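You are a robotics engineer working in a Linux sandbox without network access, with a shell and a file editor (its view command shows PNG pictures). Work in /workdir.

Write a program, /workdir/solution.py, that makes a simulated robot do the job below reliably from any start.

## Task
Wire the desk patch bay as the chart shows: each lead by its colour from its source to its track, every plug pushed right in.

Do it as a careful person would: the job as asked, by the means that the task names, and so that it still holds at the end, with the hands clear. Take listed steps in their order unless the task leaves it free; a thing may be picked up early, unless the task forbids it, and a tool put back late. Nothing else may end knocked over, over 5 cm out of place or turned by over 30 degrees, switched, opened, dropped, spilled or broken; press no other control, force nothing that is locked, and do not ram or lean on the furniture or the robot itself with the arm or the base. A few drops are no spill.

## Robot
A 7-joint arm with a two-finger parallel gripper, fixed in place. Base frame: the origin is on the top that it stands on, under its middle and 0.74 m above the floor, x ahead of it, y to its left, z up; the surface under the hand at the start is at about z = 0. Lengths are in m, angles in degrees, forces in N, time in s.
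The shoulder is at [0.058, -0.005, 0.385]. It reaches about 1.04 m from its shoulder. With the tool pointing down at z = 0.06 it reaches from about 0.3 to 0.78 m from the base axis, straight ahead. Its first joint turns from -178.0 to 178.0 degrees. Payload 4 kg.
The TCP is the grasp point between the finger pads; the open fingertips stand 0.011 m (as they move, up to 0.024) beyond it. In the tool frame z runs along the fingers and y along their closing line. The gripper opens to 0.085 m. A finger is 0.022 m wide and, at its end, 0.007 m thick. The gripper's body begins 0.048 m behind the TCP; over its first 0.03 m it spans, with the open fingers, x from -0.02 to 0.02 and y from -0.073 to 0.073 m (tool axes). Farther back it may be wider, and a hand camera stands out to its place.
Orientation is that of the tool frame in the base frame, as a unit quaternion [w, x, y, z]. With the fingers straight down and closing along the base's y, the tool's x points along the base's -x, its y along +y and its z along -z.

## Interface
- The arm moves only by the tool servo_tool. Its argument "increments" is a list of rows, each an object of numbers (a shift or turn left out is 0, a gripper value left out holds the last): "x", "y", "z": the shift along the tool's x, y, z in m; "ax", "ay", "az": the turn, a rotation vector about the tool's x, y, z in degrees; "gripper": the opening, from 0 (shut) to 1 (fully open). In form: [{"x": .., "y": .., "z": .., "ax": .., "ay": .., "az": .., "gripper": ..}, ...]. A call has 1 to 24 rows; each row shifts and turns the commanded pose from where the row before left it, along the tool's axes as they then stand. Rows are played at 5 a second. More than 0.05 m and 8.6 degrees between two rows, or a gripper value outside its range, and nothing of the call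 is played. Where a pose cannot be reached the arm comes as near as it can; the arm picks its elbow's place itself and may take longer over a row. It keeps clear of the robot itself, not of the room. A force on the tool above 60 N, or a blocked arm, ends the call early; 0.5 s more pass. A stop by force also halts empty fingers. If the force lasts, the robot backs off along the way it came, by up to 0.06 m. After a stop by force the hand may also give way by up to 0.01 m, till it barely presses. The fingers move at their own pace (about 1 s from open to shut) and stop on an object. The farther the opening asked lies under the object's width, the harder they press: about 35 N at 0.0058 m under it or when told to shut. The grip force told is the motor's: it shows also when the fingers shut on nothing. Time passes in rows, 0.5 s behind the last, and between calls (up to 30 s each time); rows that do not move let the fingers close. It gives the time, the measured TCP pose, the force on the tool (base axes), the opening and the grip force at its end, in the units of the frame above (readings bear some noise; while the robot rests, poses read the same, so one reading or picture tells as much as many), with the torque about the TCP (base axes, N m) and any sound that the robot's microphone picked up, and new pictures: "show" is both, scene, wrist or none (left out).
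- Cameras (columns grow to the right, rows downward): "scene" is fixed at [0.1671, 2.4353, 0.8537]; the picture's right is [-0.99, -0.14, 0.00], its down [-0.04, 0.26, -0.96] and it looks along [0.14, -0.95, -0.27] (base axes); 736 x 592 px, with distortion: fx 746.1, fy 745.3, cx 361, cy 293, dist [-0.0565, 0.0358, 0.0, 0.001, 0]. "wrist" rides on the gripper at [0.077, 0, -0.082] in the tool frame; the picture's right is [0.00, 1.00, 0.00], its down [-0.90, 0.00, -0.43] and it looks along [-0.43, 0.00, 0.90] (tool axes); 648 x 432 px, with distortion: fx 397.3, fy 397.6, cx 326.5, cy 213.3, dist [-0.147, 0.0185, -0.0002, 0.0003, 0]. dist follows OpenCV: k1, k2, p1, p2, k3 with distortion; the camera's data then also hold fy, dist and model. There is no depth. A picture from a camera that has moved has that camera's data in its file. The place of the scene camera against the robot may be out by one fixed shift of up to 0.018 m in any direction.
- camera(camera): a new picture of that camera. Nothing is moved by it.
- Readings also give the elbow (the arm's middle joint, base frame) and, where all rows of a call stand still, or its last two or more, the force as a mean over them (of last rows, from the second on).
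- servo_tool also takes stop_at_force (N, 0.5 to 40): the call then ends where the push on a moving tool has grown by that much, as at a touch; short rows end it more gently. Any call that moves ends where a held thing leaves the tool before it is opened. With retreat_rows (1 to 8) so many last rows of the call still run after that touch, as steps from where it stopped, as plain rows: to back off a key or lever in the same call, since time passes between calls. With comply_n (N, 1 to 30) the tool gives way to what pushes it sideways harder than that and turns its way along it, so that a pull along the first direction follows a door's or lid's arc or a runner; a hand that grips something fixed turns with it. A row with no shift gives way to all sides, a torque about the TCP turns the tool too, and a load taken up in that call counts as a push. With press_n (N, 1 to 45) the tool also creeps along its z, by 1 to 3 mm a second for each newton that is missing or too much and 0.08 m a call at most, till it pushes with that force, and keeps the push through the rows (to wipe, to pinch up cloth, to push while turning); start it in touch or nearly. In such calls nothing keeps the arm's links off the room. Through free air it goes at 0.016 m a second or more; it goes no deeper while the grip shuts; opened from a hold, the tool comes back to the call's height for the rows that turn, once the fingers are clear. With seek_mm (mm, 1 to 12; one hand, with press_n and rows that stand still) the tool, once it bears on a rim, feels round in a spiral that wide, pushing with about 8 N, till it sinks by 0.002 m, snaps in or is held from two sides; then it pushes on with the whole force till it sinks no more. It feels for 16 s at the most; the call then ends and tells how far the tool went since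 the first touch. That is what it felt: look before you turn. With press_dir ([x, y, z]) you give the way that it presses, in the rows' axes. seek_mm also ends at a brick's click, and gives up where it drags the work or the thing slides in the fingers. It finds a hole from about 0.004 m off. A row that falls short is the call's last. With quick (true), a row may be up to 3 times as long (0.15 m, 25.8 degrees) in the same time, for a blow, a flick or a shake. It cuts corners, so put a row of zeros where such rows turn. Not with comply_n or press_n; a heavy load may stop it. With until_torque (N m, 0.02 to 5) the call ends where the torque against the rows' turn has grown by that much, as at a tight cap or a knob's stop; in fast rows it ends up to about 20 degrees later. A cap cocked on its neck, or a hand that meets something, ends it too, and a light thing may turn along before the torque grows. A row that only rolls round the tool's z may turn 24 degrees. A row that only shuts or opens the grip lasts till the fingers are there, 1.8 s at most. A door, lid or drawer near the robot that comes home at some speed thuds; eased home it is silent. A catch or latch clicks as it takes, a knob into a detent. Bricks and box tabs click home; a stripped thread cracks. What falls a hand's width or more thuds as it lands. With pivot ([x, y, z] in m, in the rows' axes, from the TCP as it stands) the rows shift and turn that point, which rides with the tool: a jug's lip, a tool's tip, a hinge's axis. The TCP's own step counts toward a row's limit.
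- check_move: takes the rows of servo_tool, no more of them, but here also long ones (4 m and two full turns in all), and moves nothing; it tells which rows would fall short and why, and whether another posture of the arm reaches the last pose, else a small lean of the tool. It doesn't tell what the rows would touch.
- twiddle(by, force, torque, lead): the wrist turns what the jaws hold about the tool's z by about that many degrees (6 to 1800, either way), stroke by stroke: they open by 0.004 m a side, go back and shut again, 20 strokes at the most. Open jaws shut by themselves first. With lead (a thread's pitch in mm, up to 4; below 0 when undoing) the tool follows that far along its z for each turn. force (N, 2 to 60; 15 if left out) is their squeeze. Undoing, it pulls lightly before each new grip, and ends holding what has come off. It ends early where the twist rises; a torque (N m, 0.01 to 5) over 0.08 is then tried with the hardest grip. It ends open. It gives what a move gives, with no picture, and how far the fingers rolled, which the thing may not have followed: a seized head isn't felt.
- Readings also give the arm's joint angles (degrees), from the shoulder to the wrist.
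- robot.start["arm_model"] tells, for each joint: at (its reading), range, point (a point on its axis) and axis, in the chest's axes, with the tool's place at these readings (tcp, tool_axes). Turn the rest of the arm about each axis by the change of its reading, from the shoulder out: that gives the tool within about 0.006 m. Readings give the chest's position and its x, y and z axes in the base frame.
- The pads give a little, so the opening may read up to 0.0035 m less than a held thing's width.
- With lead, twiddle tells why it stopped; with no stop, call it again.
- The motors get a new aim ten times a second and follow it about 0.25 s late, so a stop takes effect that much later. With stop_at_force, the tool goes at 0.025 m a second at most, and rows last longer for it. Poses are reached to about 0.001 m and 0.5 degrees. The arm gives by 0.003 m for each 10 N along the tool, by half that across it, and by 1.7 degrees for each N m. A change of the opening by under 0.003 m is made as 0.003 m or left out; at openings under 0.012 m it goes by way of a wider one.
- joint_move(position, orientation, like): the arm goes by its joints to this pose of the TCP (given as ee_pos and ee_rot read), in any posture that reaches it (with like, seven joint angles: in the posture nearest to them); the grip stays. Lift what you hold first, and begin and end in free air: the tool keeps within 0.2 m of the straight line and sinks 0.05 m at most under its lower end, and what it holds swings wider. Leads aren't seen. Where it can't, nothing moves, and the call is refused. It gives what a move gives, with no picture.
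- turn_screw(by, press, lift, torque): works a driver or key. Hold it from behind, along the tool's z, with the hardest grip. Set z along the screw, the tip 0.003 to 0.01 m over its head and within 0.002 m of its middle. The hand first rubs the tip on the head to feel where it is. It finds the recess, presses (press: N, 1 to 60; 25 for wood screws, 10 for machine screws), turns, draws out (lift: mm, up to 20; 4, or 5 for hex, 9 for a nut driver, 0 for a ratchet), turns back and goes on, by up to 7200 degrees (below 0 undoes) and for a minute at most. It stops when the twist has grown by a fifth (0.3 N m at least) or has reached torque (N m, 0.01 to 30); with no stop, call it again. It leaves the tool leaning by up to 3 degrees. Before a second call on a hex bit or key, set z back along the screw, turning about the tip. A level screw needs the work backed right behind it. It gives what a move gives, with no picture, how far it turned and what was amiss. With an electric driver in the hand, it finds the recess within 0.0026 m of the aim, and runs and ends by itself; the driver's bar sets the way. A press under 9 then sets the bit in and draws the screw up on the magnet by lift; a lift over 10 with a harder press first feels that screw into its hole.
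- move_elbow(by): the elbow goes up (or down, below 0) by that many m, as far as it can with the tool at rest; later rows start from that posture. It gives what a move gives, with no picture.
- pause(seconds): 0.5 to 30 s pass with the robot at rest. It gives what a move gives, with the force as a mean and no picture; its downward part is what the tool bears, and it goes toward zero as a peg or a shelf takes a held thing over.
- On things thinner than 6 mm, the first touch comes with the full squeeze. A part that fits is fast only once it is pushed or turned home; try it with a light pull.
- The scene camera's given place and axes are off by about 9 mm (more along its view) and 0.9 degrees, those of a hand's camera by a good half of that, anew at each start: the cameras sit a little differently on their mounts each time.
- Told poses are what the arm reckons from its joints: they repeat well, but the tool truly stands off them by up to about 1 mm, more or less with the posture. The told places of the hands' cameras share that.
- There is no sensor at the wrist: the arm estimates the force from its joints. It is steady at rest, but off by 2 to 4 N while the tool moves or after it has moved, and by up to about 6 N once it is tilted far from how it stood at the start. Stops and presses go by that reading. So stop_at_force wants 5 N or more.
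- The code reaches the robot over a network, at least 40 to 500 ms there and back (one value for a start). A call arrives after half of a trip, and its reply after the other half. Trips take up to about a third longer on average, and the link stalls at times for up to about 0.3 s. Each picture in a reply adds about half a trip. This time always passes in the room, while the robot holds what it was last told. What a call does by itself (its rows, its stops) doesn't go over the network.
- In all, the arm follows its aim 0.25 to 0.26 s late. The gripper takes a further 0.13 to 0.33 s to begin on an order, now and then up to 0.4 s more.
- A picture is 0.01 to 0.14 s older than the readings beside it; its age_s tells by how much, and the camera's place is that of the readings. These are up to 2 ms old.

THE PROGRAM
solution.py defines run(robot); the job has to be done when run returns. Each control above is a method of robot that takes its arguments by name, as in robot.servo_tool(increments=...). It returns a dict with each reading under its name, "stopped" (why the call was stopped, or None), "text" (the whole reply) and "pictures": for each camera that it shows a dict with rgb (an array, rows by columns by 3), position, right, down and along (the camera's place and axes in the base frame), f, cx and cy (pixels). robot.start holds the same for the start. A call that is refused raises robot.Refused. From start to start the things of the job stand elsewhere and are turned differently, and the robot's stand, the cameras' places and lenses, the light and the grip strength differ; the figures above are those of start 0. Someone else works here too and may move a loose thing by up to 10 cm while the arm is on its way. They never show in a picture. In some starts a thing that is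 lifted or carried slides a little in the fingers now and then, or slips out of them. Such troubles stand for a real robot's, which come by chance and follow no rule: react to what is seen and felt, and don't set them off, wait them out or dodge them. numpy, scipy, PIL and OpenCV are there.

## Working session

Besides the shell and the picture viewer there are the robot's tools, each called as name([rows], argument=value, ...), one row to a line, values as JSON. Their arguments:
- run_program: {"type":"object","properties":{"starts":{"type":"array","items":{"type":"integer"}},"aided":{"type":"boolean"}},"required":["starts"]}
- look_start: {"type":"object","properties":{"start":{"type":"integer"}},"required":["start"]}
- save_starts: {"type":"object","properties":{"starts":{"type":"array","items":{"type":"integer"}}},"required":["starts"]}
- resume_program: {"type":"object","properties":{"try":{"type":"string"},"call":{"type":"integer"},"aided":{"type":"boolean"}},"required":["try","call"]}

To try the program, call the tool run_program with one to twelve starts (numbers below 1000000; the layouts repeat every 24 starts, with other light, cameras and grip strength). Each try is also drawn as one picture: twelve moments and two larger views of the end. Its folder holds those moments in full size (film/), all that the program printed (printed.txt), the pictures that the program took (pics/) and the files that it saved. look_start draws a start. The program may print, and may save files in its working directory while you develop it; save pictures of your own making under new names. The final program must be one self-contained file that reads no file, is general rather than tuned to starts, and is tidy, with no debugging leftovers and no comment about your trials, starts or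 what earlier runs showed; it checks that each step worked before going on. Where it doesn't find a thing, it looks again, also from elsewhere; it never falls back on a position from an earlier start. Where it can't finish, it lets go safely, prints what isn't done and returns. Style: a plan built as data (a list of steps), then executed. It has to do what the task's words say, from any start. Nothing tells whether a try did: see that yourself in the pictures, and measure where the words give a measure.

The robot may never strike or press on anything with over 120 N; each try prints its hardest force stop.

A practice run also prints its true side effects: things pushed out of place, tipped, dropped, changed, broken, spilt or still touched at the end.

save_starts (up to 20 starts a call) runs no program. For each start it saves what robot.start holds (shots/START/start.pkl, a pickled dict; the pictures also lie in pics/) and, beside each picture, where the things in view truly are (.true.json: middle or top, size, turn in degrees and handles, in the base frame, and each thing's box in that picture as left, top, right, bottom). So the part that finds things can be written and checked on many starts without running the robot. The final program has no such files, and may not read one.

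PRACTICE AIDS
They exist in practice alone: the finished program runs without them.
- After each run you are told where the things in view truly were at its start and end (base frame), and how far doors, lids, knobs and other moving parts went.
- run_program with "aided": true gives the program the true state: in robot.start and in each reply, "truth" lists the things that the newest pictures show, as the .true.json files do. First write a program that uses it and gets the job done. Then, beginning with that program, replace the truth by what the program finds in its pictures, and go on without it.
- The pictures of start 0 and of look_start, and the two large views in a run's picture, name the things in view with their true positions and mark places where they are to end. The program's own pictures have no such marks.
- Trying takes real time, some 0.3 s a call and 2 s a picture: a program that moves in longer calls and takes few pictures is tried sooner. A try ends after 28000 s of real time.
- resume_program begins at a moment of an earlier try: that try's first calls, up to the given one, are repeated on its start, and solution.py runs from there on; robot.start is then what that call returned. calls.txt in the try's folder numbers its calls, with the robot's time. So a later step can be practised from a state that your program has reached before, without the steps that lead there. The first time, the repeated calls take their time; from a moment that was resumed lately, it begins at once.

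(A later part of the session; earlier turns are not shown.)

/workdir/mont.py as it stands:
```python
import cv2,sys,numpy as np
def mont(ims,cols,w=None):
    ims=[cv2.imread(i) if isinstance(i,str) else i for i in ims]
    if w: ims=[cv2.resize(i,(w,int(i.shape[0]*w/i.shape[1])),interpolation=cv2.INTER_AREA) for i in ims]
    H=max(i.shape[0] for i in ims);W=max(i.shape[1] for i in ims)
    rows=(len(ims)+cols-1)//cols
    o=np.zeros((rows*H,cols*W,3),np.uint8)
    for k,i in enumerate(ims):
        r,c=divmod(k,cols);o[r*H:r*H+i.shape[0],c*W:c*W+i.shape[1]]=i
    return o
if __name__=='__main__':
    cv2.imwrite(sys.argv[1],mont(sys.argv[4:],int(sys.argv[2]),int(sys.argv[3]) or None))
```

View /workdir/v/s0.png

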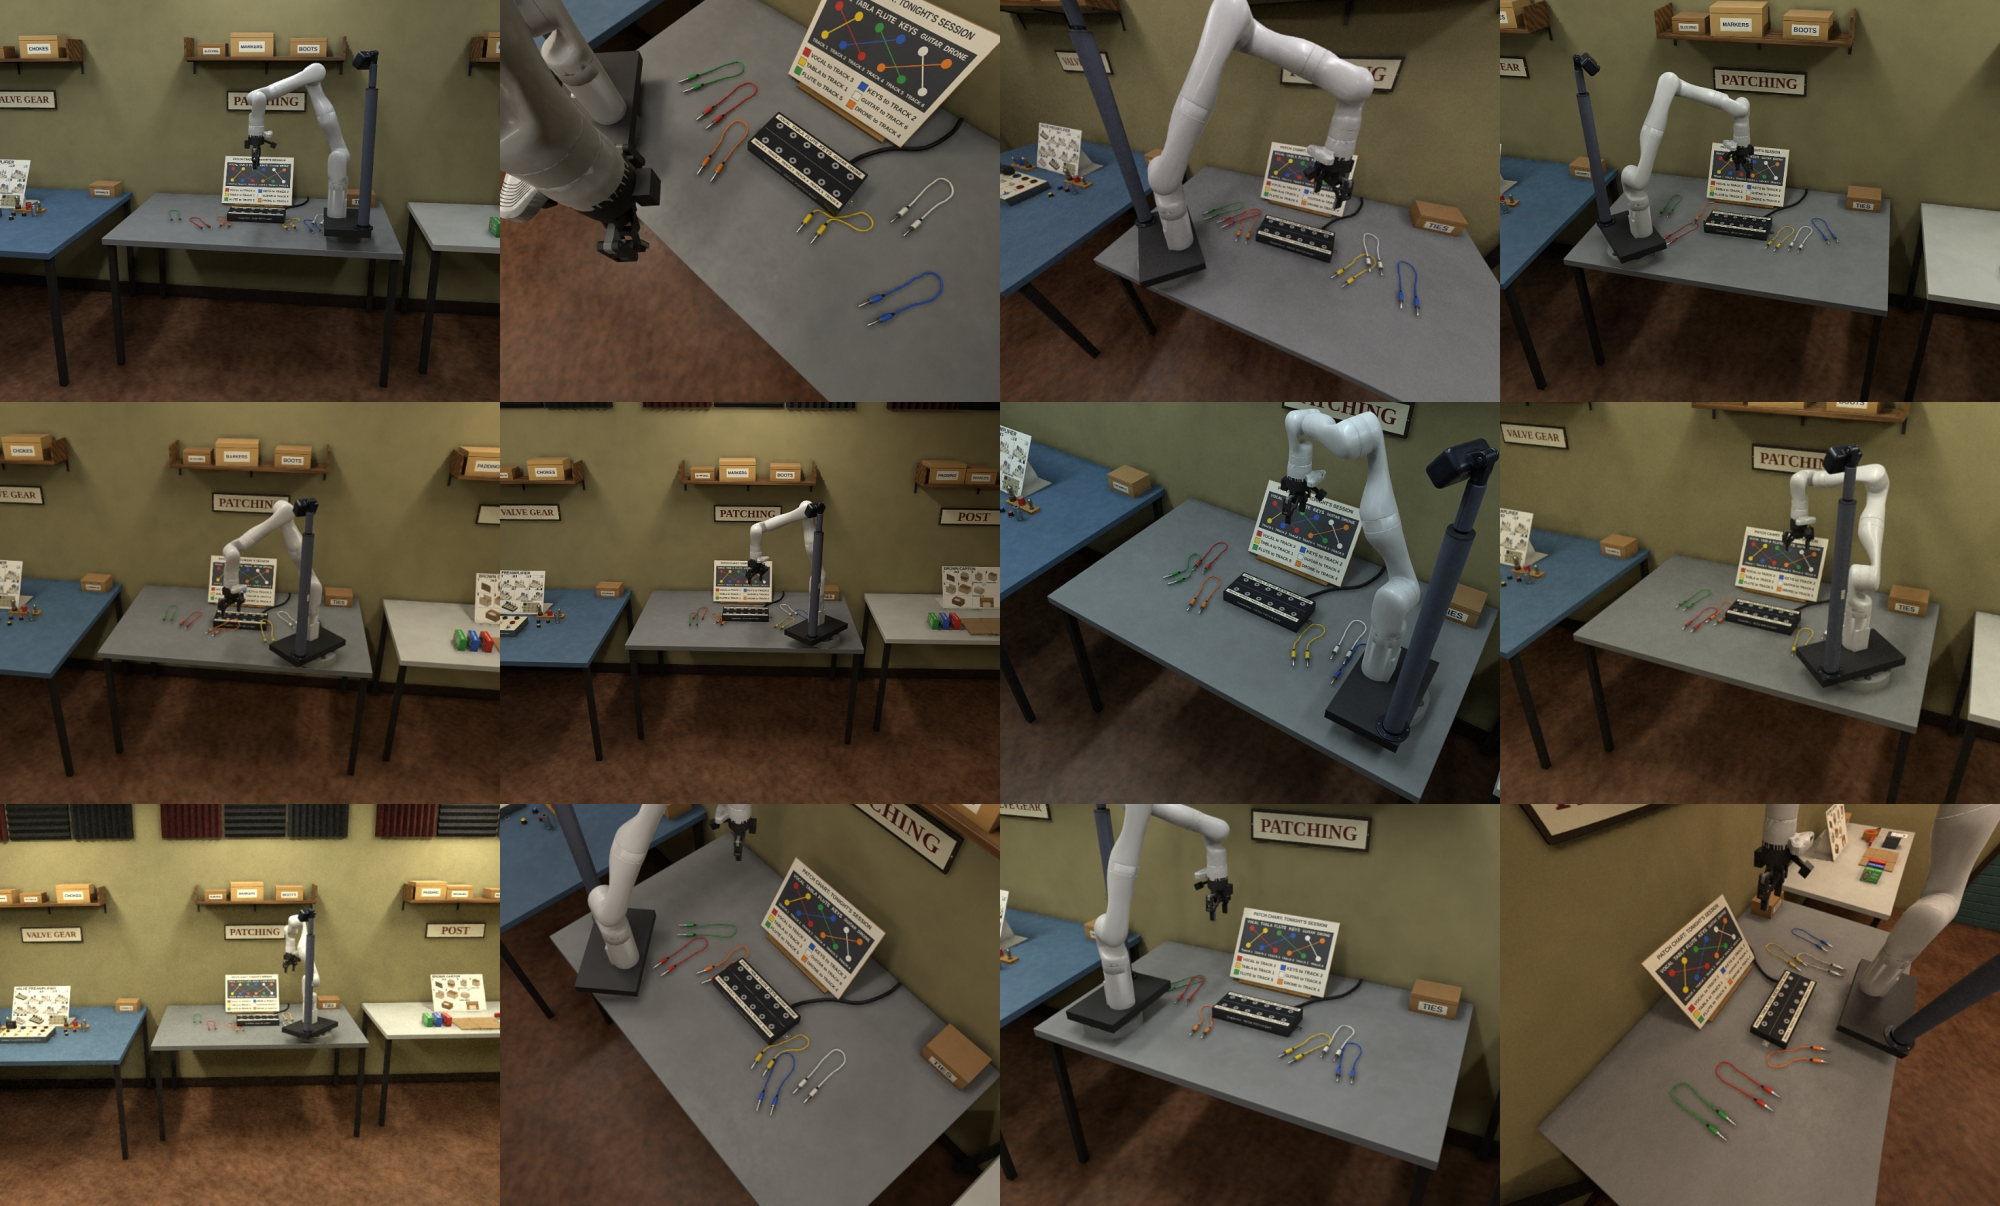

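View /workdir/v/s1.png

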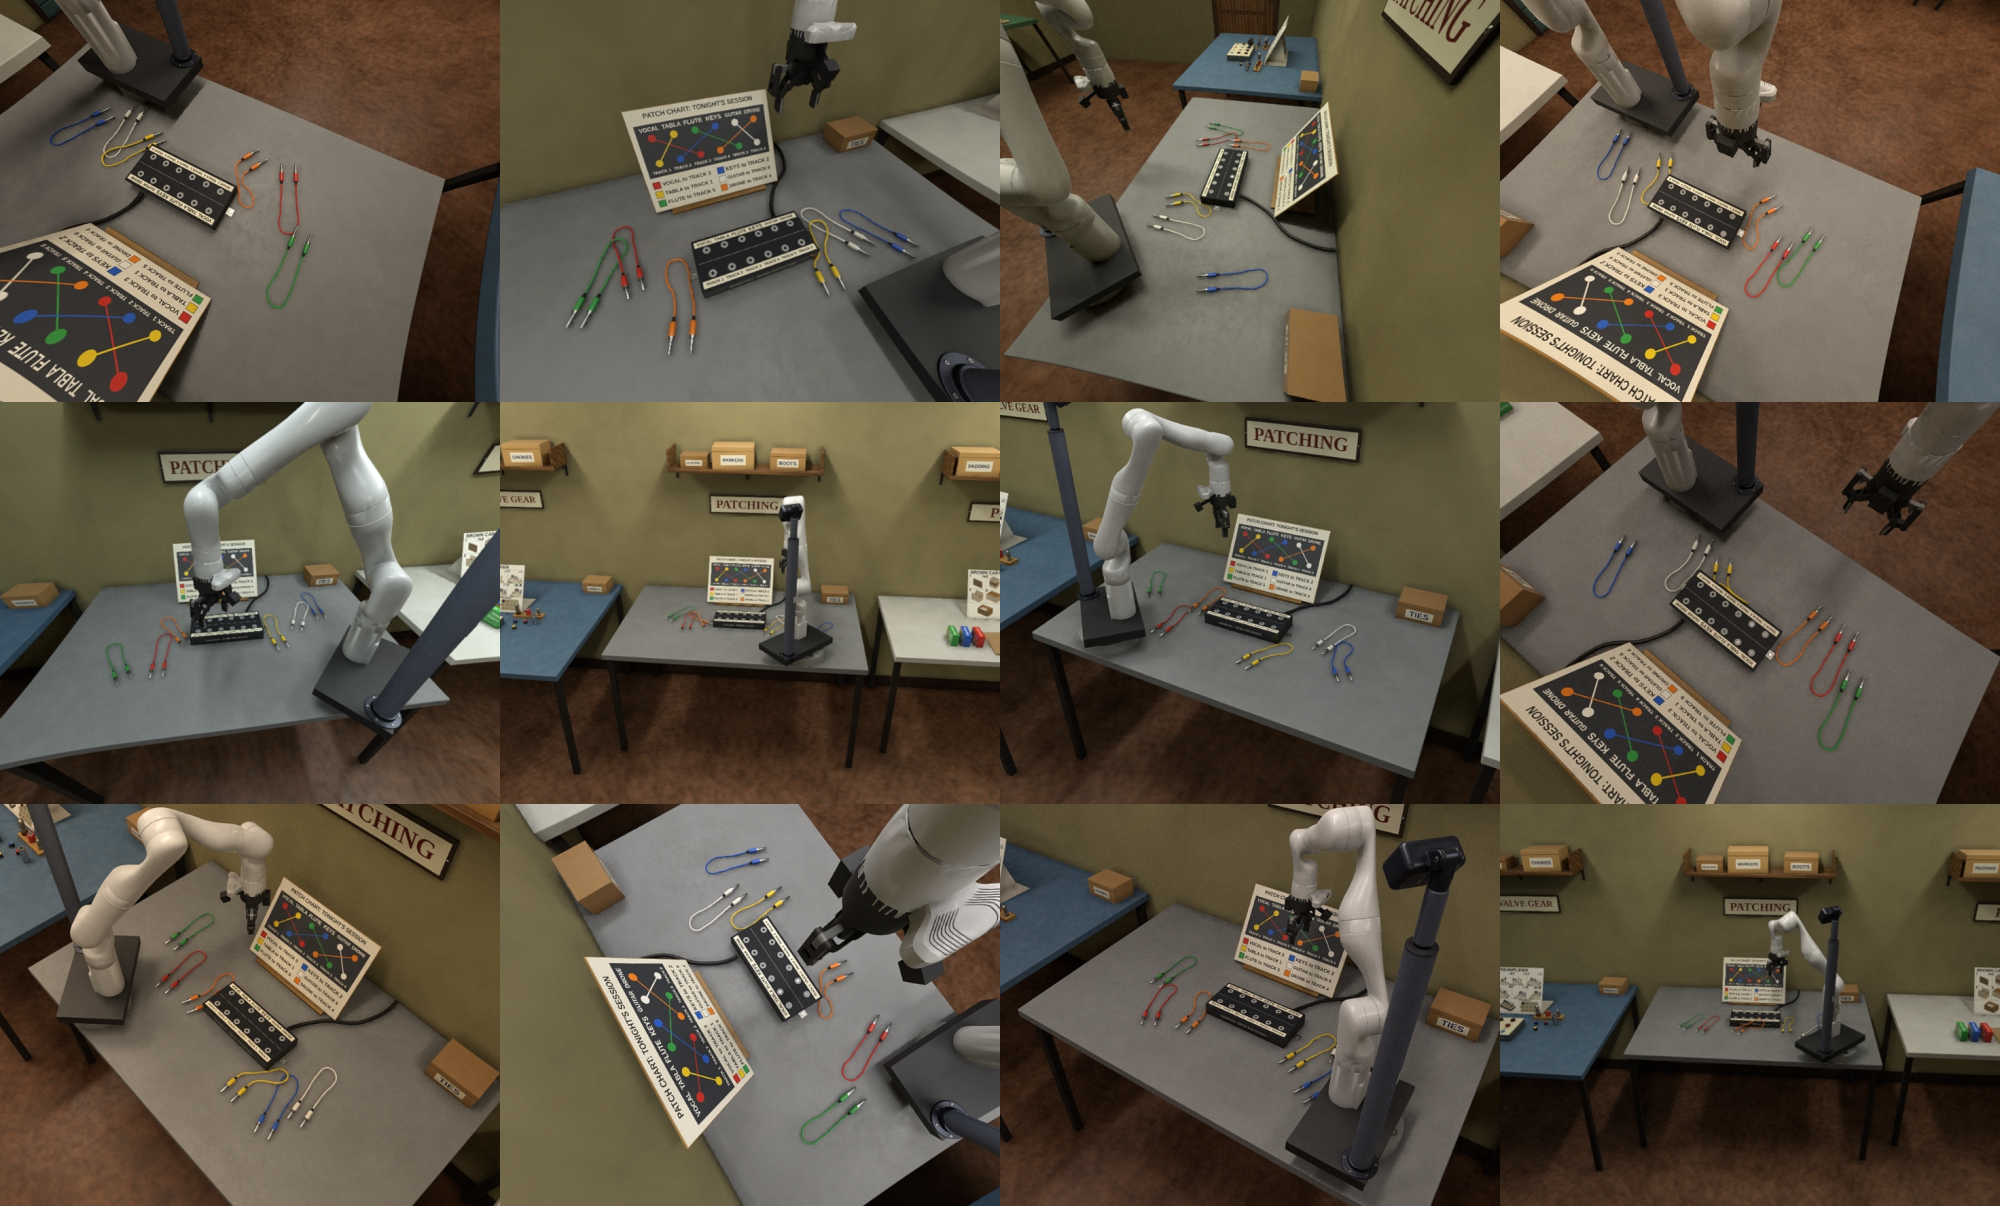

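```bash
cd /workdir; python3 - <<'E'
import pickle,json,numpy as np
for i in range(24):
    T={}
    out=[]
    names=set()
    for c in ('scene','wrist'):
        t=json.load(open(f'shots/{i}/pics/000_{c}.true.json'))['things']
        for x in t:
            names.add(x['name'])
            if 'plug' in x['name']:
                T[(x['name'][:2],tuple(x['centre']))]=x
    print(i,' '.join(f"{k[0]}({np.hypot(*k[1][:2]):.2f},{np.degrees(np.arctan2(k[1][1],k[1][0])):.0f}|{v['yaw']:.0f}{'' if v['tilt']>86 else ' t%d'%v['tilt']})" for k,v in list(T.items())[::2]), [n for n in names if 'plug' not in n and 'lead' not in n])
E
python3 - <<'E'
import cv2
from mont import mont
import os
os.chdir('/workdir')
a=cv2.imread('shots/13/pics/000_scene.png')[120:540,80:640]
b=cv2.imread('shots/21/pics/000_scene.png')[30:520,100:620]
cv2.imwrite('v/a.png',mont([cv2.resize(a,None,fx=1.8,fy=1.8,interpolation=cv2.INTER_CUBIC),cv2.resize(b,None,fx=1.8,fy=1.8,interpolation=cv2.INTER_CUBIC)],2))
E
```

```text
0 re(0.74,0|-146) ye(0.31,-9|-154) gr(0.94,-6|-160) bl(0.18,-9|-167) wh(0.23,-40|171) []
1 re(0.31,9|-49) ye(0.65,-29|-44) gr(0.32,37|-67) bl(0.87,-37|-73) wh(0.88,-21|-55) []
2 re(0.31,30|-81) ye(0.64,-27|-80) gr(0.33,49|-82) bl(0.83,-33|-52) wh(0.77,-23|-39) []
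3 re(0.18,10|-70) ye(0.63,-26|-61) gr(0.36,46|-44) bl(0.90,-25|-16) wh(0.73,-28|-54) []
4 re(0.81,28|-150) ye(0.29,23|-124) gr(0.93,27|-131) bl(0.37,-51|-120) or(0.62,28|-166) []
5 re(0.87,27|-147) ye(0.33,15|-165) gr(0.85,34|-128) wh(0.38,-18|-112) or(0.70,27|-170) []
6 re(0.91,-13|-171) ye(0.33,3|-151) gr(0.94,-6|154) bl(0.17,5|-178) wh(0.20,-25|-176) []
7 re(0.77,42|-141) ye(0.28,38|-125) gr(0.86,33|-145) or(0.71,35|-146) []
8 ye(0.38,-20|-131) []
9 re(0.17,18|-43) ye(0.62,-29|-28) gr(0.32,45|-84) bl(0.71,-37|-14) wh(0.78,-28|-38) []
10 re(0.28,62|10) ye(0.66,9|-22) gr(0.29,80|-29) bl(0.89,5|13) wh(0.83,11|0) []
11 re(0.57,67|-92) ye(0.36,-7|-108) gr(0.73,65|-94) bl(0.37,-38|-106) wh(0.21,-27|-89) []
12 re(0.68,81|-65) ye(0.31,43|-125) gr(0.84,70|-87) bl(0.23,-3|-119) wh(0.17,30|-84) []
13 re(0.79,65|-80) ye(0.31,54|-94) gr(0.88,69|-113) bl(0.17,-3|-61) wh(0.24,25|-59) []
14 re(0.74,36|-117) ye(0.36,26|-110) gr(0.90,36|-148) bl(0.36,-37|-119) wh(0.25,20|-140) []
15 re(0.82,69|-100) ye(0.29,52|-62) gr(0.88,75|-103) bl(0.18,6|-80) wh(0.33,27|-72) []
16 re(0.78,35|-134) ye(0.35,10|-122) gr(0.90,38|-105) bl(0.37,-38|-134) wh(0.36,-15|-162) []
17 re(0.74,29|-134) ye(0.32,1|-161) gr(0.89,23|-167) wh(0.26,-28|-107) or(0.64,22|71) []
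18 re(0.18,0|-50) ye(0.52,-33|-64) gr(0.33,55|-16) bl(0.84,-33|-11) wh(0.77,-22|-61) []
19 re(0.73,80|-84) ye(0.33,59|-60) gr(0.84,74|-81) bl(0.32,-4|-74) wh(0.24,50|-72) []
20 re(0.23,25|-36) ye(0.54,-32|-42) gr(0.37,54|-39) bl(0.69,-36|-27) wh(0.75,-29|-33) []
21 re(0.21,36|24) ye(0.73,13|4) gr(0.33,84|6) bl(0.89,9|-19) wh(0.84,19|7) []
22 re(0.79,-0|-153) ye(0.31,-20|162) gr(0.92,-12|178) bl(0.20,-9|158) wh(0.27,-48|-170) or(0.63,-5|-179) []
23 re(0.84,32|-156) ye(0.36,13|-125) gr(0.96,32|-162) bl(0.26,-25|-135) or(0.62,27|-168) []
```

View /workdir/v/a.png

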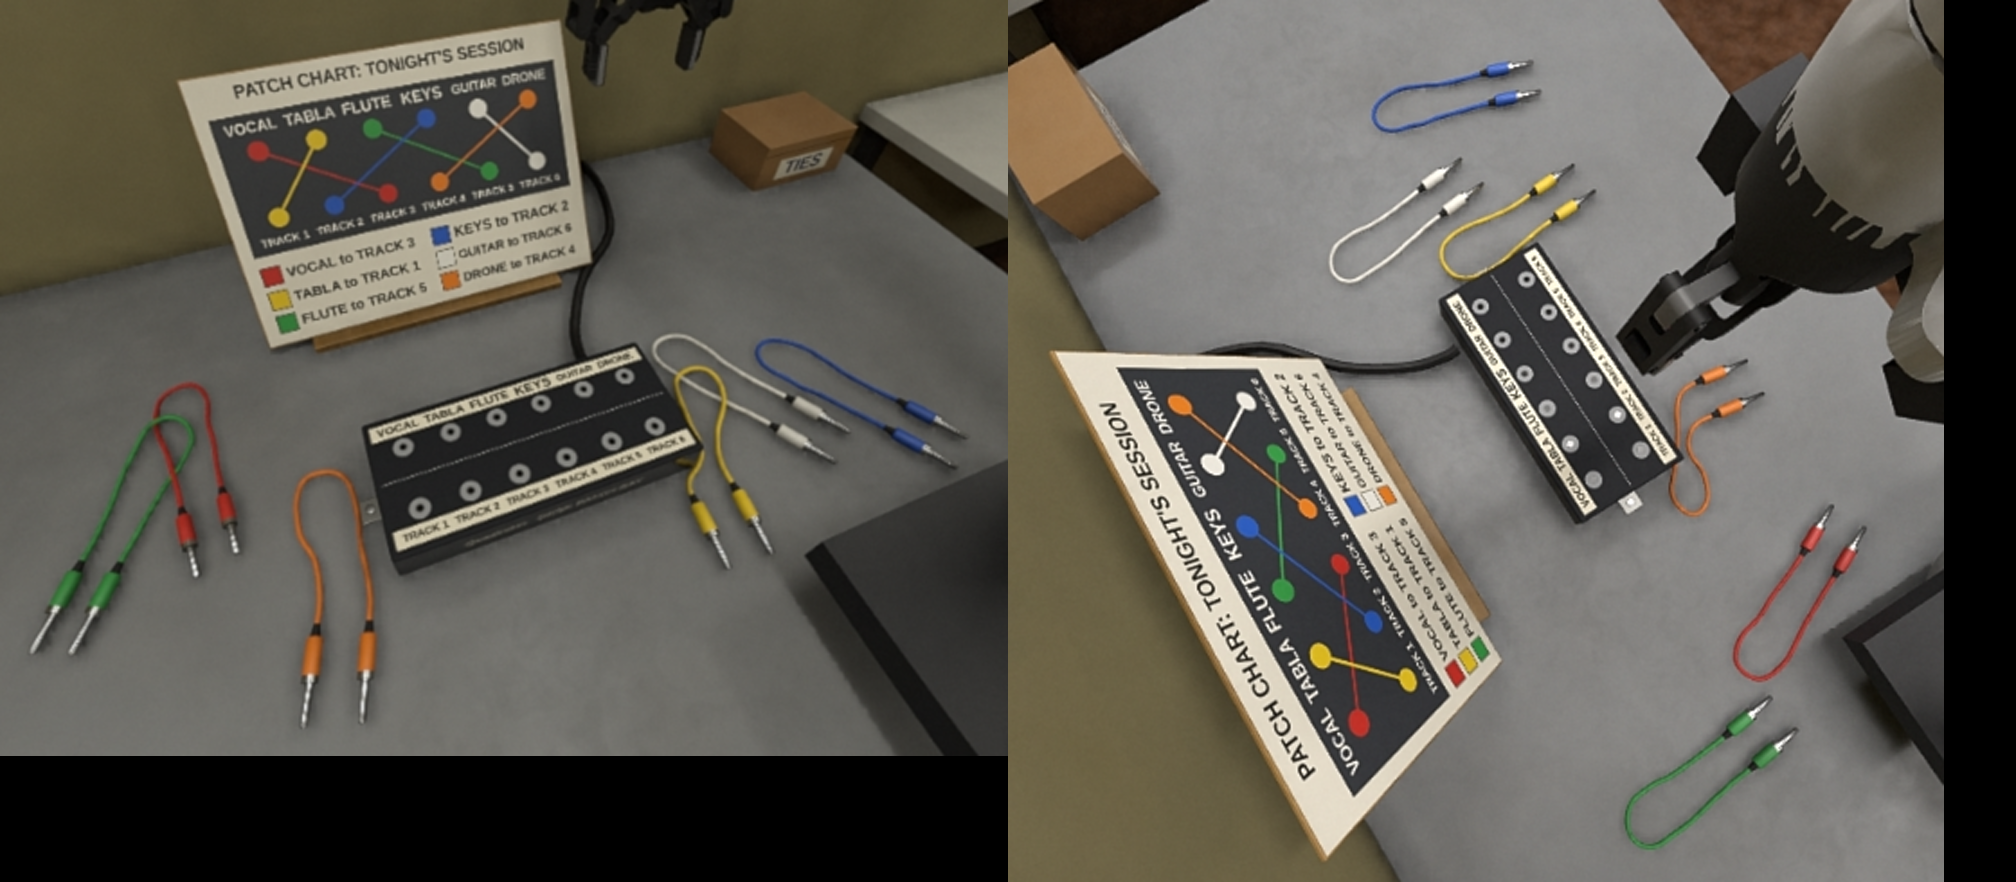

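```bash
cd /workdir; cat > lib0.py <<'E'
import numpy as np, cv2, pickle
from scipy.spatial.transform import Rotation as Rot
def qR(q): return Rot.from_quat([q[1],q[2],q[3],q[0]]).as_matrix()
def Rq(R):
    x,y,z,w=Rot.from_matrix(R).as_quat(); return [float(w),float(x),float(y),float(z)]
def K(p): return np.array([[p['f'],0,p['cx']],[0,p.get('fy',p['f']),p['cy']],[0,0,1.]])
def RC(p): return np.array([p['right'],p['down'],p['along']],float)
def rays(p,uv):
    n=cv2.undistortPointsIter(np.asarray(uv,float).reshape(-1,1,2),K(p),np.array(p['dist'],float),None,None,(3,30,1e-9)).reshape(-1,2)
    return np.c_[n,np.ones(len(n))]@RC(p)
def onz(p,uv,z):
    r=rays(p,uv);c=np.array(p['position']);return c+r*((z-c[2])/r[:,2:3])
def proj(p,X):
    Y=(np.asarray(X,float).reshape(-1,3)-p['position'])@RC(p).T
    return cv2.projectPoints(Y,np.zeros(3),np.zeros(3),K(p),np.array(p['dist'],float))[0].reshape(-1,2)
def toolR(z,xhint):
    z=np.array(z,float);z/=np.linalg.norm(z);x=np.array(xhint,float);x=x-z*(x@z);x/=np.linalg.norm(x)
    return np.c_[x,np.cross(z,x),z]
E
python3 - <<'E'
from lib0 import *
s=pickle.load(open('shots/13/start.pkl','rb'));p=s['pictures']['scene']
f=lambda u,v:(u/1.8+80,v/1.8+120)
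for z in (.03,.04):print(onz(p,[f(403,447),f(625,376),f(420,508),f(655,425)],z))
print(onz(p,[f(318,348),f(560,285),f(720,160),f(830,170)],0))
print(s['arm_model'])
E
```

```text
[[0.35038131 0.49856287 0.03      ]
 [0.35019201 0.25039607 0.03      ]
 [0.28408963 0.49843445 0.03      ]
 [0.28529781 0.25035534 0.03      ]]
[[0.3448072  0.49845267 0.04      ]
 [0.34462165 0.25520201 0.04      ]
 [0.27982875 0.49832679 0.04      ]
 [0.28101299 0.25516209 0.04      ]]
[[ 0.53155492  0.56552224  0.        ]
 [ 0.52713147  0.24744888  0.        ]
 [ 0.70310006 -0.12718527  0.        ]
 [ 0.61617676 -0.28615618  0.        ]]
{'at': [3.46, 33.01, -35.34, 86.87, 20.06, 66.5, 137.43], 'range': [[-175.0, 175.0], [-126.0, 126.0], [-175.0, 175.0], [2.0, 145.0], [-175.0, 175.0], [-117.0, 117.0], [-175.0, 175.0]], 'point': [[0.06, 0.0, -0.1283], [0.0603, -0.0054, 0.0], [0.1751, -0.0048, 0.1764], [0.2861, 0.0071, 0.3549], [0.4238, 0.1413, 0.2739], [0.4953, 0.207, 0.2317], [0.4952, 0.2073, 0.0643]], 'axis': [[0.0, 0.0, 1.0], [-0.0604, 0.9982, 0.0], [-0.5439, -0.0329, -0.8385], [-0.5334, 0.785, 0.3151], [-0.6766, -0.6195, 0.3981], [-0.6752, 0.7376, 0.0005], [-0.0002, -0.0008, 1.0]], 'slides': [False, False, False, False, False, False, False], 'tcp': [0.4953, 0.2074, -0.0778], 'tool_axes': [[-1.0, 0.0017, -0.0002], [0.0017, 1.0, 0.0008], [0.0002, 0.0008, -1.0]]}
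```

```bash
cd /workdir; cat lib0.py > solution.py; cat >> solution.py <<'E'
import time
class A:
    def __init__(s,robot):
        s.r=robot; s.up(robot.start); s.g=1.0
    def up(s,d):
        s.d=d; s.p=np.array(d['ee_pos']); s.R=qR(d['ee_rot']); return d
    def go(s,p,R,**k):
        p=np.array(p,float)
        rv=Rot.from_matrix(s.R.T@R).as_rotvec()
        n=max(1,int(np.ceil(max(np.linalg.norm(p-s.p)/0.04,np.degrees(np.linalg.norm(rv))/8))))
        rows=[];Rc=s.R.copy();dp=(p-s.p)/n
        for i in range(n):
            t=Rc.T@dp;a=np.degrees(rv/n)
            rows.append(dict(x=t[0],y=t[1],z=t[2],ax=a[0],ay=a[1],az=a[2]))
            Rc=Rc@Rot.from_rotvec(rv/n).as_matrix()
        rows=[{a:float(b) for a,b in r.items()} for r in rows]
        for i in range(0,n,24):
            d=s.up(s.r.servo_tool(increments=rows[i:i+24],**k))
        print(d['text'],'\nerr',s.p-p)
        return d
def camR(cam_pos,target,downhint):
    a=np.array(target,float)-cam_pos;a/=np.linalg.norm(a)
    dn=np.array(downhint,float);dn-=a*(a@dn);dn/=np.linalg.norm(dn)
    rt=np.cross(dn,a)
    Rc=np.c_[rt,dn,a]; T=np.array([[0,1,0],[-.9025,0,-.4305],[-.4305,0,.9025]]).T
    R=Rc@T.T
    R=Rot.from_matrix(R).as_matrix()
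    return np.array(cam_pos)-R@np.array([.077,0,-.082]),R
def run(robot):
    a=A(robot); pics=[]
    def shot(c='wrist'):
        d=robot.camera(camera=c); pics.append(d['pictures'][c]); return d
    d=shot(); print(d['text'], d.keys())
    for cp,t in [((0.25,.375,.36),(0.33,.375,.04)),((0.27,.45,.24),(0.33,.45,.04)),((0.27,.30,.24),(0.33,.30,.04))]:
        p,R=camR(np.array(cp),t,(1,0,0)); a.go(p,R); shot()
    a.go((0.25,.45,.15),toolR((0,0,-1),(-1,0,0))); shot('scene')
    d=a.up(robot.servo_tool(increments=[dict(gripper=0.15)])); print(d['text']); shot()
    a.go((0.25,.45,.15),toolR((0,0,-1),(0,1,0))); shot('scene')
    a.go((0.25,.45,.15),toolR((0,0,-1),(1,0.1,0))); shot('scene');shot()
    pickle.dump(pics,open('pics.pkl','wb'))
E
```

```text
(no output)
```

run_program(starts=[13], aided=true)

```text
start 13: the program ran to its end; ended at 20 s after 16 calls; force stops 0; side effects: none; picture: runs/004_start13/film.png
truly, at the start (base frame, m): red patch lead middle [0.454, 0.717, 0.004]; red plug middle [0.336, 0.714, 0.007], turned -80.0 degrees; red plug middle [0.345, 0.678, 0.006], turned -81.0 degrees; yellow patch lead middle [0.28, 0.19, 0.006]; yellow plug middle [0.178, 0.249, 0.006], turned -94.0 degrees; yellow plug middle [0.174, 0.204, 0.006], turned -94.0 degrees; green patch lead middle [0.417, 0.759, 0.005]; green plug middle [0.318, 0.822, 0.006], turned -113.0 degrees; green plug middle [0.305, 0.79, 0.007], turned -116.0 degrees; blue patch lead middle [0.286, 0.028, 0.003]; blue plug middle [0.174, -0.009, 0.006], turned -61.0 degrees; blue plug middle [0.195, -0.048, 0.006], turned -61.0 degrees; white patch lead middle [0.333, 0.144, 0.003]; white plug middle [0.221, 0.105, 0.006], turned -59.0 degrees; white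 plug middle [0.244, 0.066, 0.006], turned -59.0 degrees; orange patch lead middle [0.297, 0.586, 0.003]
truly, at the end (base frame, m): red patch lead middle [0.454, 0.717, 0.004]; red plug middle [0.336, 0.714, 0.007], turned -80.0 degrees; red plug middle [0.345, 0.678, 0.006], turned -81.0 degrees; yellow patch lead middle [0.28, 0.19, 0.006]; yellow plug middle [0.178, 0.249, 0.006], turned -94.0 degrees; yellow plug middle [0.174, 0.204, 0.006], turned -94.0 degrees; green patch lead middle [0.417, 0.759, 0.005]; green plug middle [0.318, 0.822, 0.006], turned -113.0 degrees; green plug middle [0.305, 0.79, 0.007], turned -116.0 degrees; blue patch lead middle [0.286, 0.028, 0.003]; blue plug middle [0.174, -0.009, 0.006], turned -61.0 degrees; blue plug middle [0.195, -0.048, 0.006], turned -61.0 degrees; white patch lead middle [0.333, 0.144, 0.003]; white plug middle [0.221, 0.105, 0.006], turned -59.0 degrees; white plug middle [0.244, 0.066, 0.006], turned -59.0 degrees; orange patch lead middle [0.297, 0.586, 0.003]
l's z of: [340.0, -90.0]
chest position: [0.0002, 0.0001, 0.3849]
chest axes: [[1.0, 0.0, 0.0], [0.0, 1.0, 0.0], [0.0, 0.0, 1.0]] 
err [ 9.54955893e-04 -1.00000000e-04  1.41717174e-03]
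time_s: 7.1
ee_pos: [0.333, 0.3005, 0.1453]
ee_rot: [-0.076, -0.001, 0.997, 0.002]
wrist_force: [0.1, -0.1, -0.2]
ft_torque: [0.07, -0.13, 0.07]
finger_gap: 0.0853
grip_force: 0.0
joint angles: [21.4, 44.0, -32.7, 106.7, 23.2, 42.7, 114.5]
elbow: [0.332, 0.1, 0.69]
joints allow a turn about the tool's z of: [360.0, -100.0]
chest position: [0.0002, 0.0001, 0.3849]
chest axes: [[1.0, 0.0, 0.0], [0.0, 1.0, 0.0], [0.0, 0.0, 1.0]] 
err [-0.00054504  0.0005     -0.00188283]
time_s: 9.7
ee_pos: [0.2506, 0.4495, 0.151]
ee_rot: [0.001, -0.001, 1.0, 0.0]
wrist_force: [0.6, -1.4, 0.0]
ft_torque: [0.28, -0.09, 0.07]
finger_gap: 0.0853
grip_force: 0.0
joint angles: [51.2, 45.2, -25.2, 96.3, 25.8, 44.4, 91.5]
elbow: [0.251, 0.2271, 0.683]
joints allow a turn about the tool's z of: [340.0, -110.0]
chest position: [0.0002, 0.0001, 0.3849]
chest axes: [[1.0, 0.0, 0.0], [0.0, 1.0, 0.0], [0.0, 0.0, 1.0]] 
err [ 0.0006 -0.0005  0.001 ]
time_s: 12.6
ee_pos: [0.2496, 0.4499, 0.1507]
ee_rot: [0.001, -0.001, 1.0, 0.0]
wrist_force: [0.6, -1.0, -0.5]
mean force: [0.61, -1.31, 0.1]
ft_torque: [0.25, -0.04, 0.08]
finger_gap: 0.0132
grip_force: 0.0
joint angles: [51.3, 45.2, -25.2, 96.3, 25.8, 44.4, 91.3]
elbow: [0.2502, 0.2281, 0.683]
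joints allow a turn about the tool's z of: [340.0, -110.0]
chest position: [0.0002, 0.0001, 0.3849]
chest axes: [[1.0, 0.0, 0.0], [0.0, 1.0, 0.0], [0.0, 0.0, 1.0]]
time_s: 15.9
ee_pos: [0.2498, 0.45, 0.1495]
ee_rot: [0.001, 0.706, 0.708, -0.002]
wrist_force: [1.0, -0.4, -0.8]
ft_torque: [0.07, 0.08, -0.05]
finger_gap: 0.0132
grip_force: 0.1
joint angles: [66.1, 42.3, -1.2, 96.7, 1.2, 41.2, 22.2]
elbow: [0.1789, 0.2571, 0.696]
joints allow a turn about the tool's z of: [250.0, -200.0]
chest position: [0.0002, 0.0001, 0.3849]
chest axes: [[1.0, 0.0, 0.0], [0.0, 1.0, 0.0], [0.0, 0.0, 1.0]] 
err [-0.0002  0.     -0.0005]
time_s: 19.0
ee_pos: [0.2499, 0.4489, 0.1487]
ee_rot: [-0.002, 0.999, 0.048, 0.0]
wrist_force: [1.5, 0.2, 0.0]
ft_torque: [0.09, 0.11, 0.07]
finger_gap: 0.0132
grip_force: 0.1
joint angles: [80.7, 43.3, 21.8, 98.0, -22.1, 42.9, -42.4]
elbow: [0.1129, 0.2849, 0.69]
joints allow a turn about the tool's z of: [160.0, -290.0]
chest position: [0.0002, 0.0001, 0.3849]
chest axes: [[1.0, 0.0, 0.0], [0.0, 1.0, 0.0], [0.0, 0.0, 1.0]] 
err [-1.0e-04 -1.1e-03 -1.3e-03]
```

```bash
cd /workdir; ls -R runs/004_start13 | head -50; cat runs/004_start13/calls.txt | cut -c1-200; cd runs/004_start13/pics; python3 ../../../mont.py ../../../v/a.png 2 0 $(ls *wrist.png | sed -n 3,6p); python3 ../../../mont.py ../../../v/b.png 3 0 $(ls *scene.png | tail -3)
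```

```text
runs/004_start13:
calls.txt
film
film.png
pics
pics.pkl
printed.txt
solution.py

runs/004_start13/film:
00_0s.png
01_7s.png
02_7s.png
03_10s.png
04_10s.png
05_16s.png
06_16s.png
07_16s.png
08_16s.png
09_19s.png
10_19s.png
11_20s.png

runs/004_start13/pics:
000_scene.json
000_scene.png
000_wrist.json
000_wrist.png
001_wrist.json
001_wrist.png
003_wrist.json
003_wrist.png
005_wrist.json
005_wrist.png
008_wrist.json
008_wrist.png
010_scene.json
010_scene.png
012_wrist.json
012_wrist.png
015_scene.json
015_scene.png
017_scene.json
017_scene.png
018_wrist.json
018_wrist.png
1 0.1 s camera
2 2.2 s servo_tool
3 2.4 s camera
4 4.7 s servo_tool
5 4.8 s camera
6 7.1 s servo_tool
7 7.2 s camera
8 9.7 s servo_tool
9 9.9 s camera
10 12.6 s servo_tool
11 12.8 s camera
12 15.9 s servo_tool
13 16.1 s camera
14 19.0 s servo_tool
15 19.1 s camera
16 19.4 s camera
```

View /workdir/v/a.png

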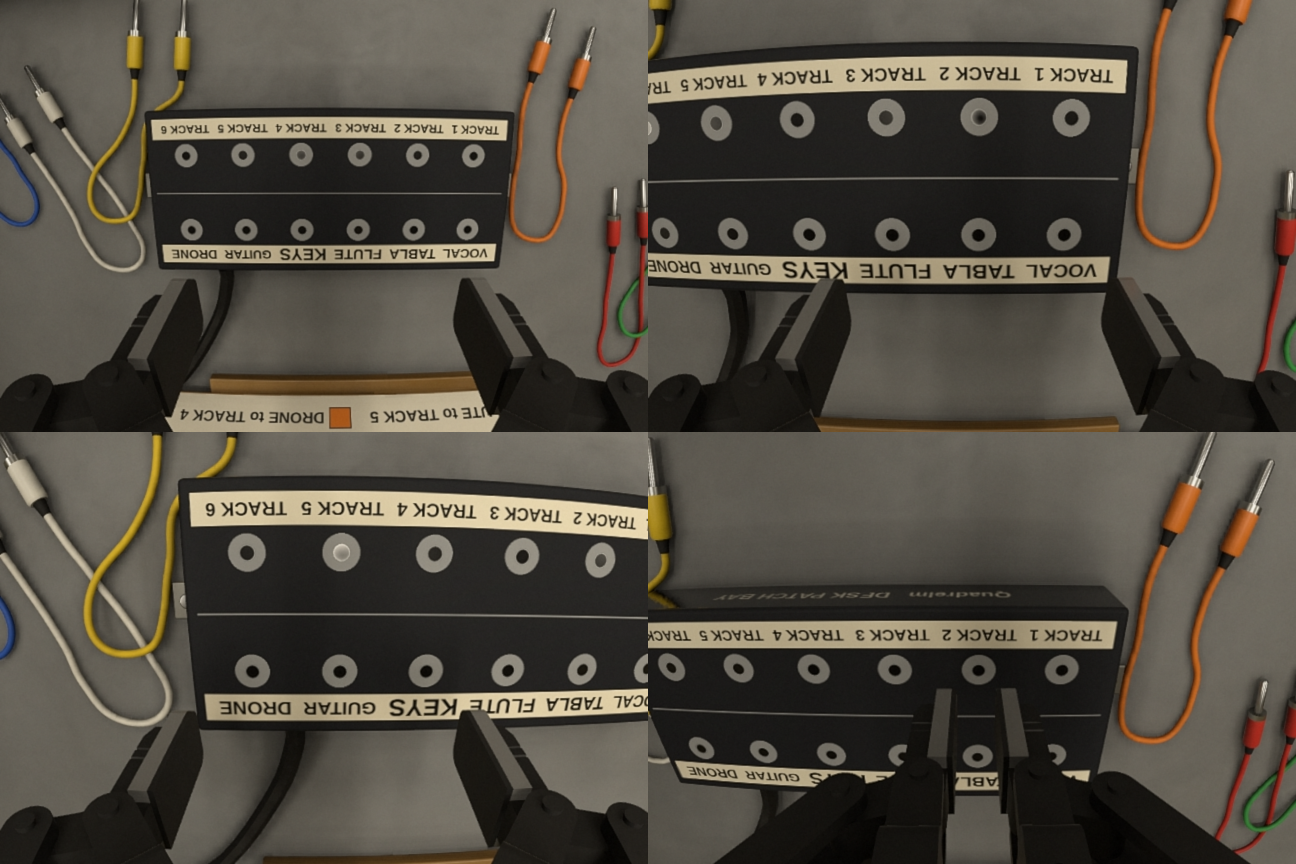

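View /workdir/v/b.png

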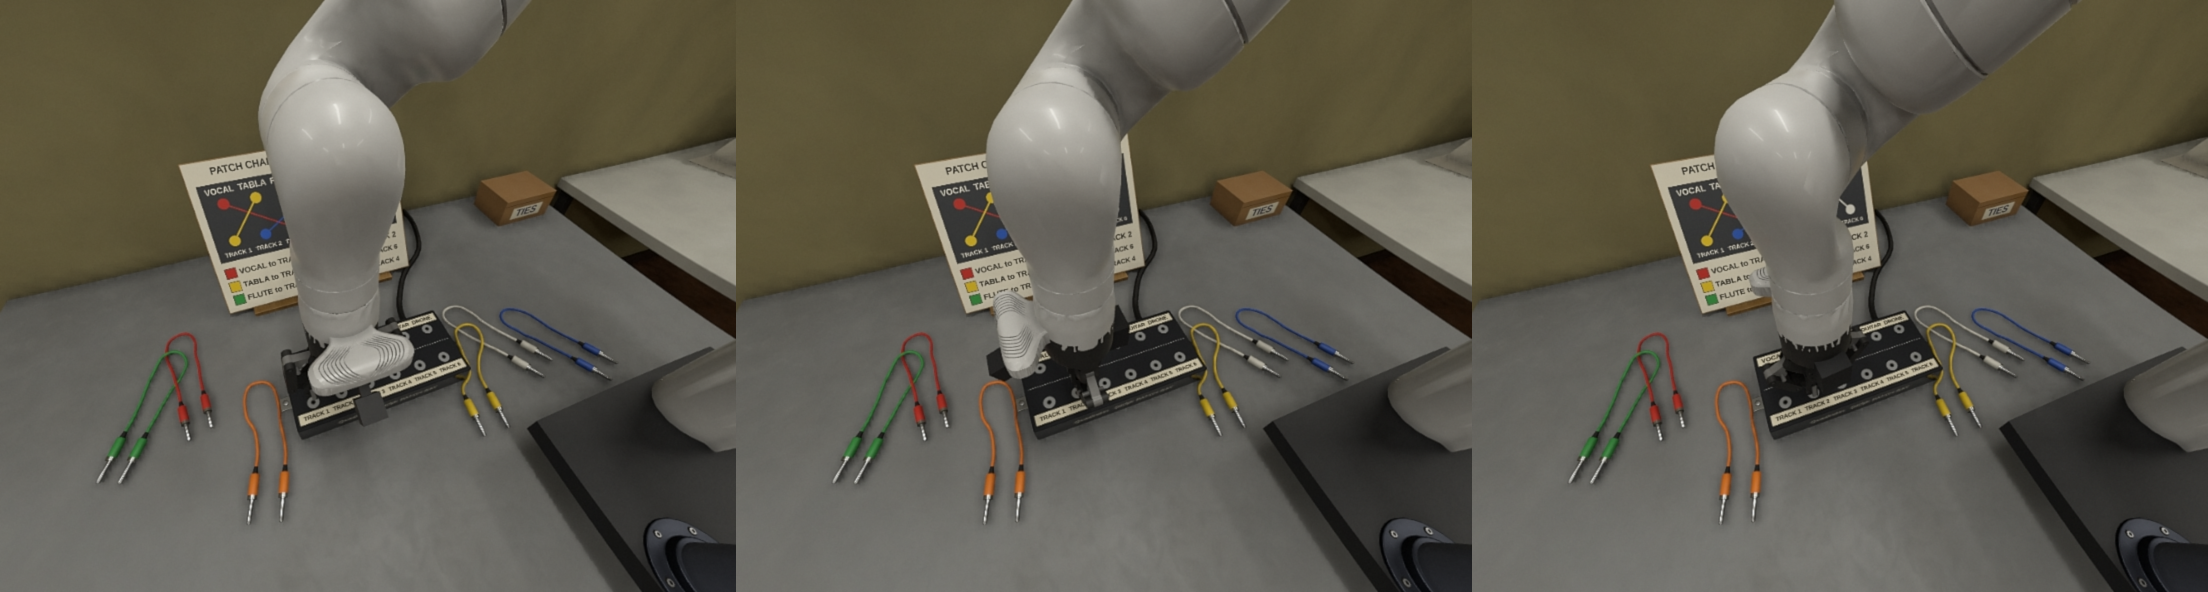

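```bash
cd /workdir; cat > t1.py <<'E'
from lib0 import *
from scipy.optimize import least_squares
P=pickle.load(open('runs/004_start13/pics.pkl','rb'))
def blobs(p):
    g=cv2.cvtColor(p['rgb'],cv2.COLOR_RGB2GRAY)
    m=(g>70).astype(np.uint8)
    cs,h=cv2.findContours(m,cv2.RETR_CCOMP,cv2.CHAIN_APPROX_NONE)
    o=[]
    for c,hh in zip(cs,h[0]):
        if hh[3]>=0 or len(c)<30:continue
        a=cv2.contourArea(c);e=cv2.fitEllipse(c)
        if a>200 and abs(a/(np.pi/4*e[1][0]*e[1][1])-1)<.04 and e[1][0]/e[1][1]>.5: o.append((*e[0],*e[1]))
    return np.array(o)
obs=[]
for k in (1,2,3,5,9):
    b=blobs(P[k]);X=onz(P[k],b[:,:2],.04)
    for bb,x in zip(b,X):
        i=round((0.5-x[1])/.05);j=round((x[0]-.28)/.065)
        obs.append((k,i,j,bb))
    print(k,len(b))
def model(v):
    o=[]
    for k,i,j,b in obs:
        p=dict(P[k]);R=RC(p);p['position']=p['position']+R.T@v[6:9]
        R=Rot.from_rotvec(v[9:12]).as_matrix()@R;p['right'],p['down'],p['along']=R
        c,s=np.cos(v[3]),np.sin(v[3]);a=(i-2.5)*v[4];d=(j-.5)*v[5]
        X=[v[0]+c*d+s*a,v[1]+s*d-c*a,v[2]]
        o.append(proj(p,X)[0]-b[:2])
    return np.r_[np.ravel(o),v[6:9]*10,v[9:12]*5]
r=least_squares(model,[.31,.375,.04,0,.05,.065,0,0,0,0,0,0]);print(r.x.round(4),np.std(r.fun))
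for k,i,j,b in obs:
    if k==2:
        X=onz(P[k],[b[:2]],r.x[2])[0];d=(X-P[k]['position'])@P[k]['along'];print(i,j,b[2:]*d/397.3)
E
python3 t1.py
cat > kin0.py <<'E'
import numpy as np
from scipy.spatial.transform import Rotation as Rot
class Kin:
    def __init__(s,start):
        m=start['arm_model'];c=np.array(start['chest position'])
        s.q0=np.radians(m['at']);s.pt=np.array(m['point'])+c;s.ax=np.array(m['axis']);s.ax/=np.linalg.norm(s.ax,axis=1)[:,None]
        s.tcp=np.array(m['tcp'])+c;s.R0=np.array(m['tool_axes']).T;s.lim=np.radians(m['range'])
    def fk(s,q):
        R=np.eye(3);t=np.zeros(3);P=[];A=[]
        for i in range(7):
            P.append(R@s.pt[i]+t);A.append(R@s.ax[i])
            r=Rot.from_rotvec(s.ax[i]*(q[i]-s.q0[i])).as_matrix()
            t=t+R@(s.pt[i]-r@s.pt[i]);R=R@r
        return R@s.tcp+t,R@s.R0,np.array(P),np.array(A)
E
python3 - <<'E'
from kin0 import *
import pickle
for i in (0,13,5):
    k=Kin(pickle.load(open(f'shots/{i}/start.pkl','rb')))
    p,R,P,A=k.fk(np.zeros(7));print(p.round(4),R.round(3),P.round(4),A.round(3),sep='\n') if i==0 else print(p.round(4),P[-1].round(4))
E
```

```text
1 12
2 11
3 10
5 10
[6.0400e-02 1.3000e-03 1.4295e+00]
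[[-1.  0.  0.]
 [-0. -1.  0.]
 [ 0.  0.  1.]]
[[ 6.0200e-02  0.0000e+00  2.5660e-01]
 [ 6.0200e-02 -5.4000e-03  3.8490e-01]
 [ 6.0200e-02 -1.1800e-02  5.9530e-01]
 [ 6.0300e-02 -5.4000e-03  8.0570e-01]
 [ 6.0300e-02  1.0000e-03  1.0141e+00]
 [ 6.0300e-02  1.2000e-03  1.1200e+00]
 [ 6.0400e-02  1.3000e-03  1.2874e+00]]
[[ 0.  0.  1.]
 [-0.  1.  0.]
 [-0.  0. -1.]
 [-0.  1. -0.]
 [-0. -0. -1.]
 [-0.  1. -0.]
 [-0. -0. -1.]]
[0.0604 0.0016 1.4296] [0.0603 0.0015 1.2875]
[5.9900e-02 1.2000e-03 1.4295e+00] [5.9900e-02 1.2000e-03 1.2875e+00]Traceback (most recent call last):
  File "/workdir/t1.py", line 16, in <module>
    b=blobs(P[k]);X=onz(P[k],b[:,:2],.04)
            ~^^^
IndexError: list index out of range
```

```bash
cd /workdir; sed -i 's/(1,2,3,5,9)/(1,2,3,5,8)/' t1.py; python3 t1.py
cat > solution.py <<'E'
E
cat lib0.py > solution.py; cat >> solution.py <<'E'
def run(robot):
    pics=[]
    def jm(p,R):
        try:
            d=robot.joint_move(position=list(map(float,p)),orientation=Rq(R)); print(d['text'])
            d=robot.camera(camera='scene'); pics.append((d['pictures']['scene'],d['ee_pos'],d['ee_rot']))
        except robot.Refused as e: print('refused',e)
    robot.servo_tool(increments=[dict(gripper=0.15)])
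    jm((.33,.62,.25),toolR((0,1,0),(.8,0,.6)))
    jm((.33,.62,.25),toolR((0,1,0),(-.8,0,-.6)))
    jm((.33,.62,.25),toolR((0,1,0),(-.6,0,.8)))
    robot.servo_tool(increments=[dict(gripper=0.4)])
    jm((.33,.62,.25),toolR((0,1,0),(.6,0,-.8)))
    pickle.dump(pics,open('pics.pkl','wb'))
E
```

```text
1 12
2 11
3 10
5 10
8 8
[ 0.3095  0.3804  0.0445  0.0005  0.048   0.064  -0.0016  0.001  -0.0147
 -0.0017 -0.0098  0.0009] 0.11461974588676856
0 1 [0.01595077 0.01748786]
1 1 [0.0164217  0.01735154]
2 1 [0.01616301 0.01775042]
3 1 [0.0151986  0.01741923]
4 1 [0.01362752 0.01684617]
5 1 [0.01188584 0.01609833]
4 0 [0.01411366 0.01672437]
3 0 [0.01588379 0.01735758]
0 0 [0.0170527  0.01769558]
2 0 [0.01718111 0.01771302]
1 0 [0.01750744 0.01759732]
```

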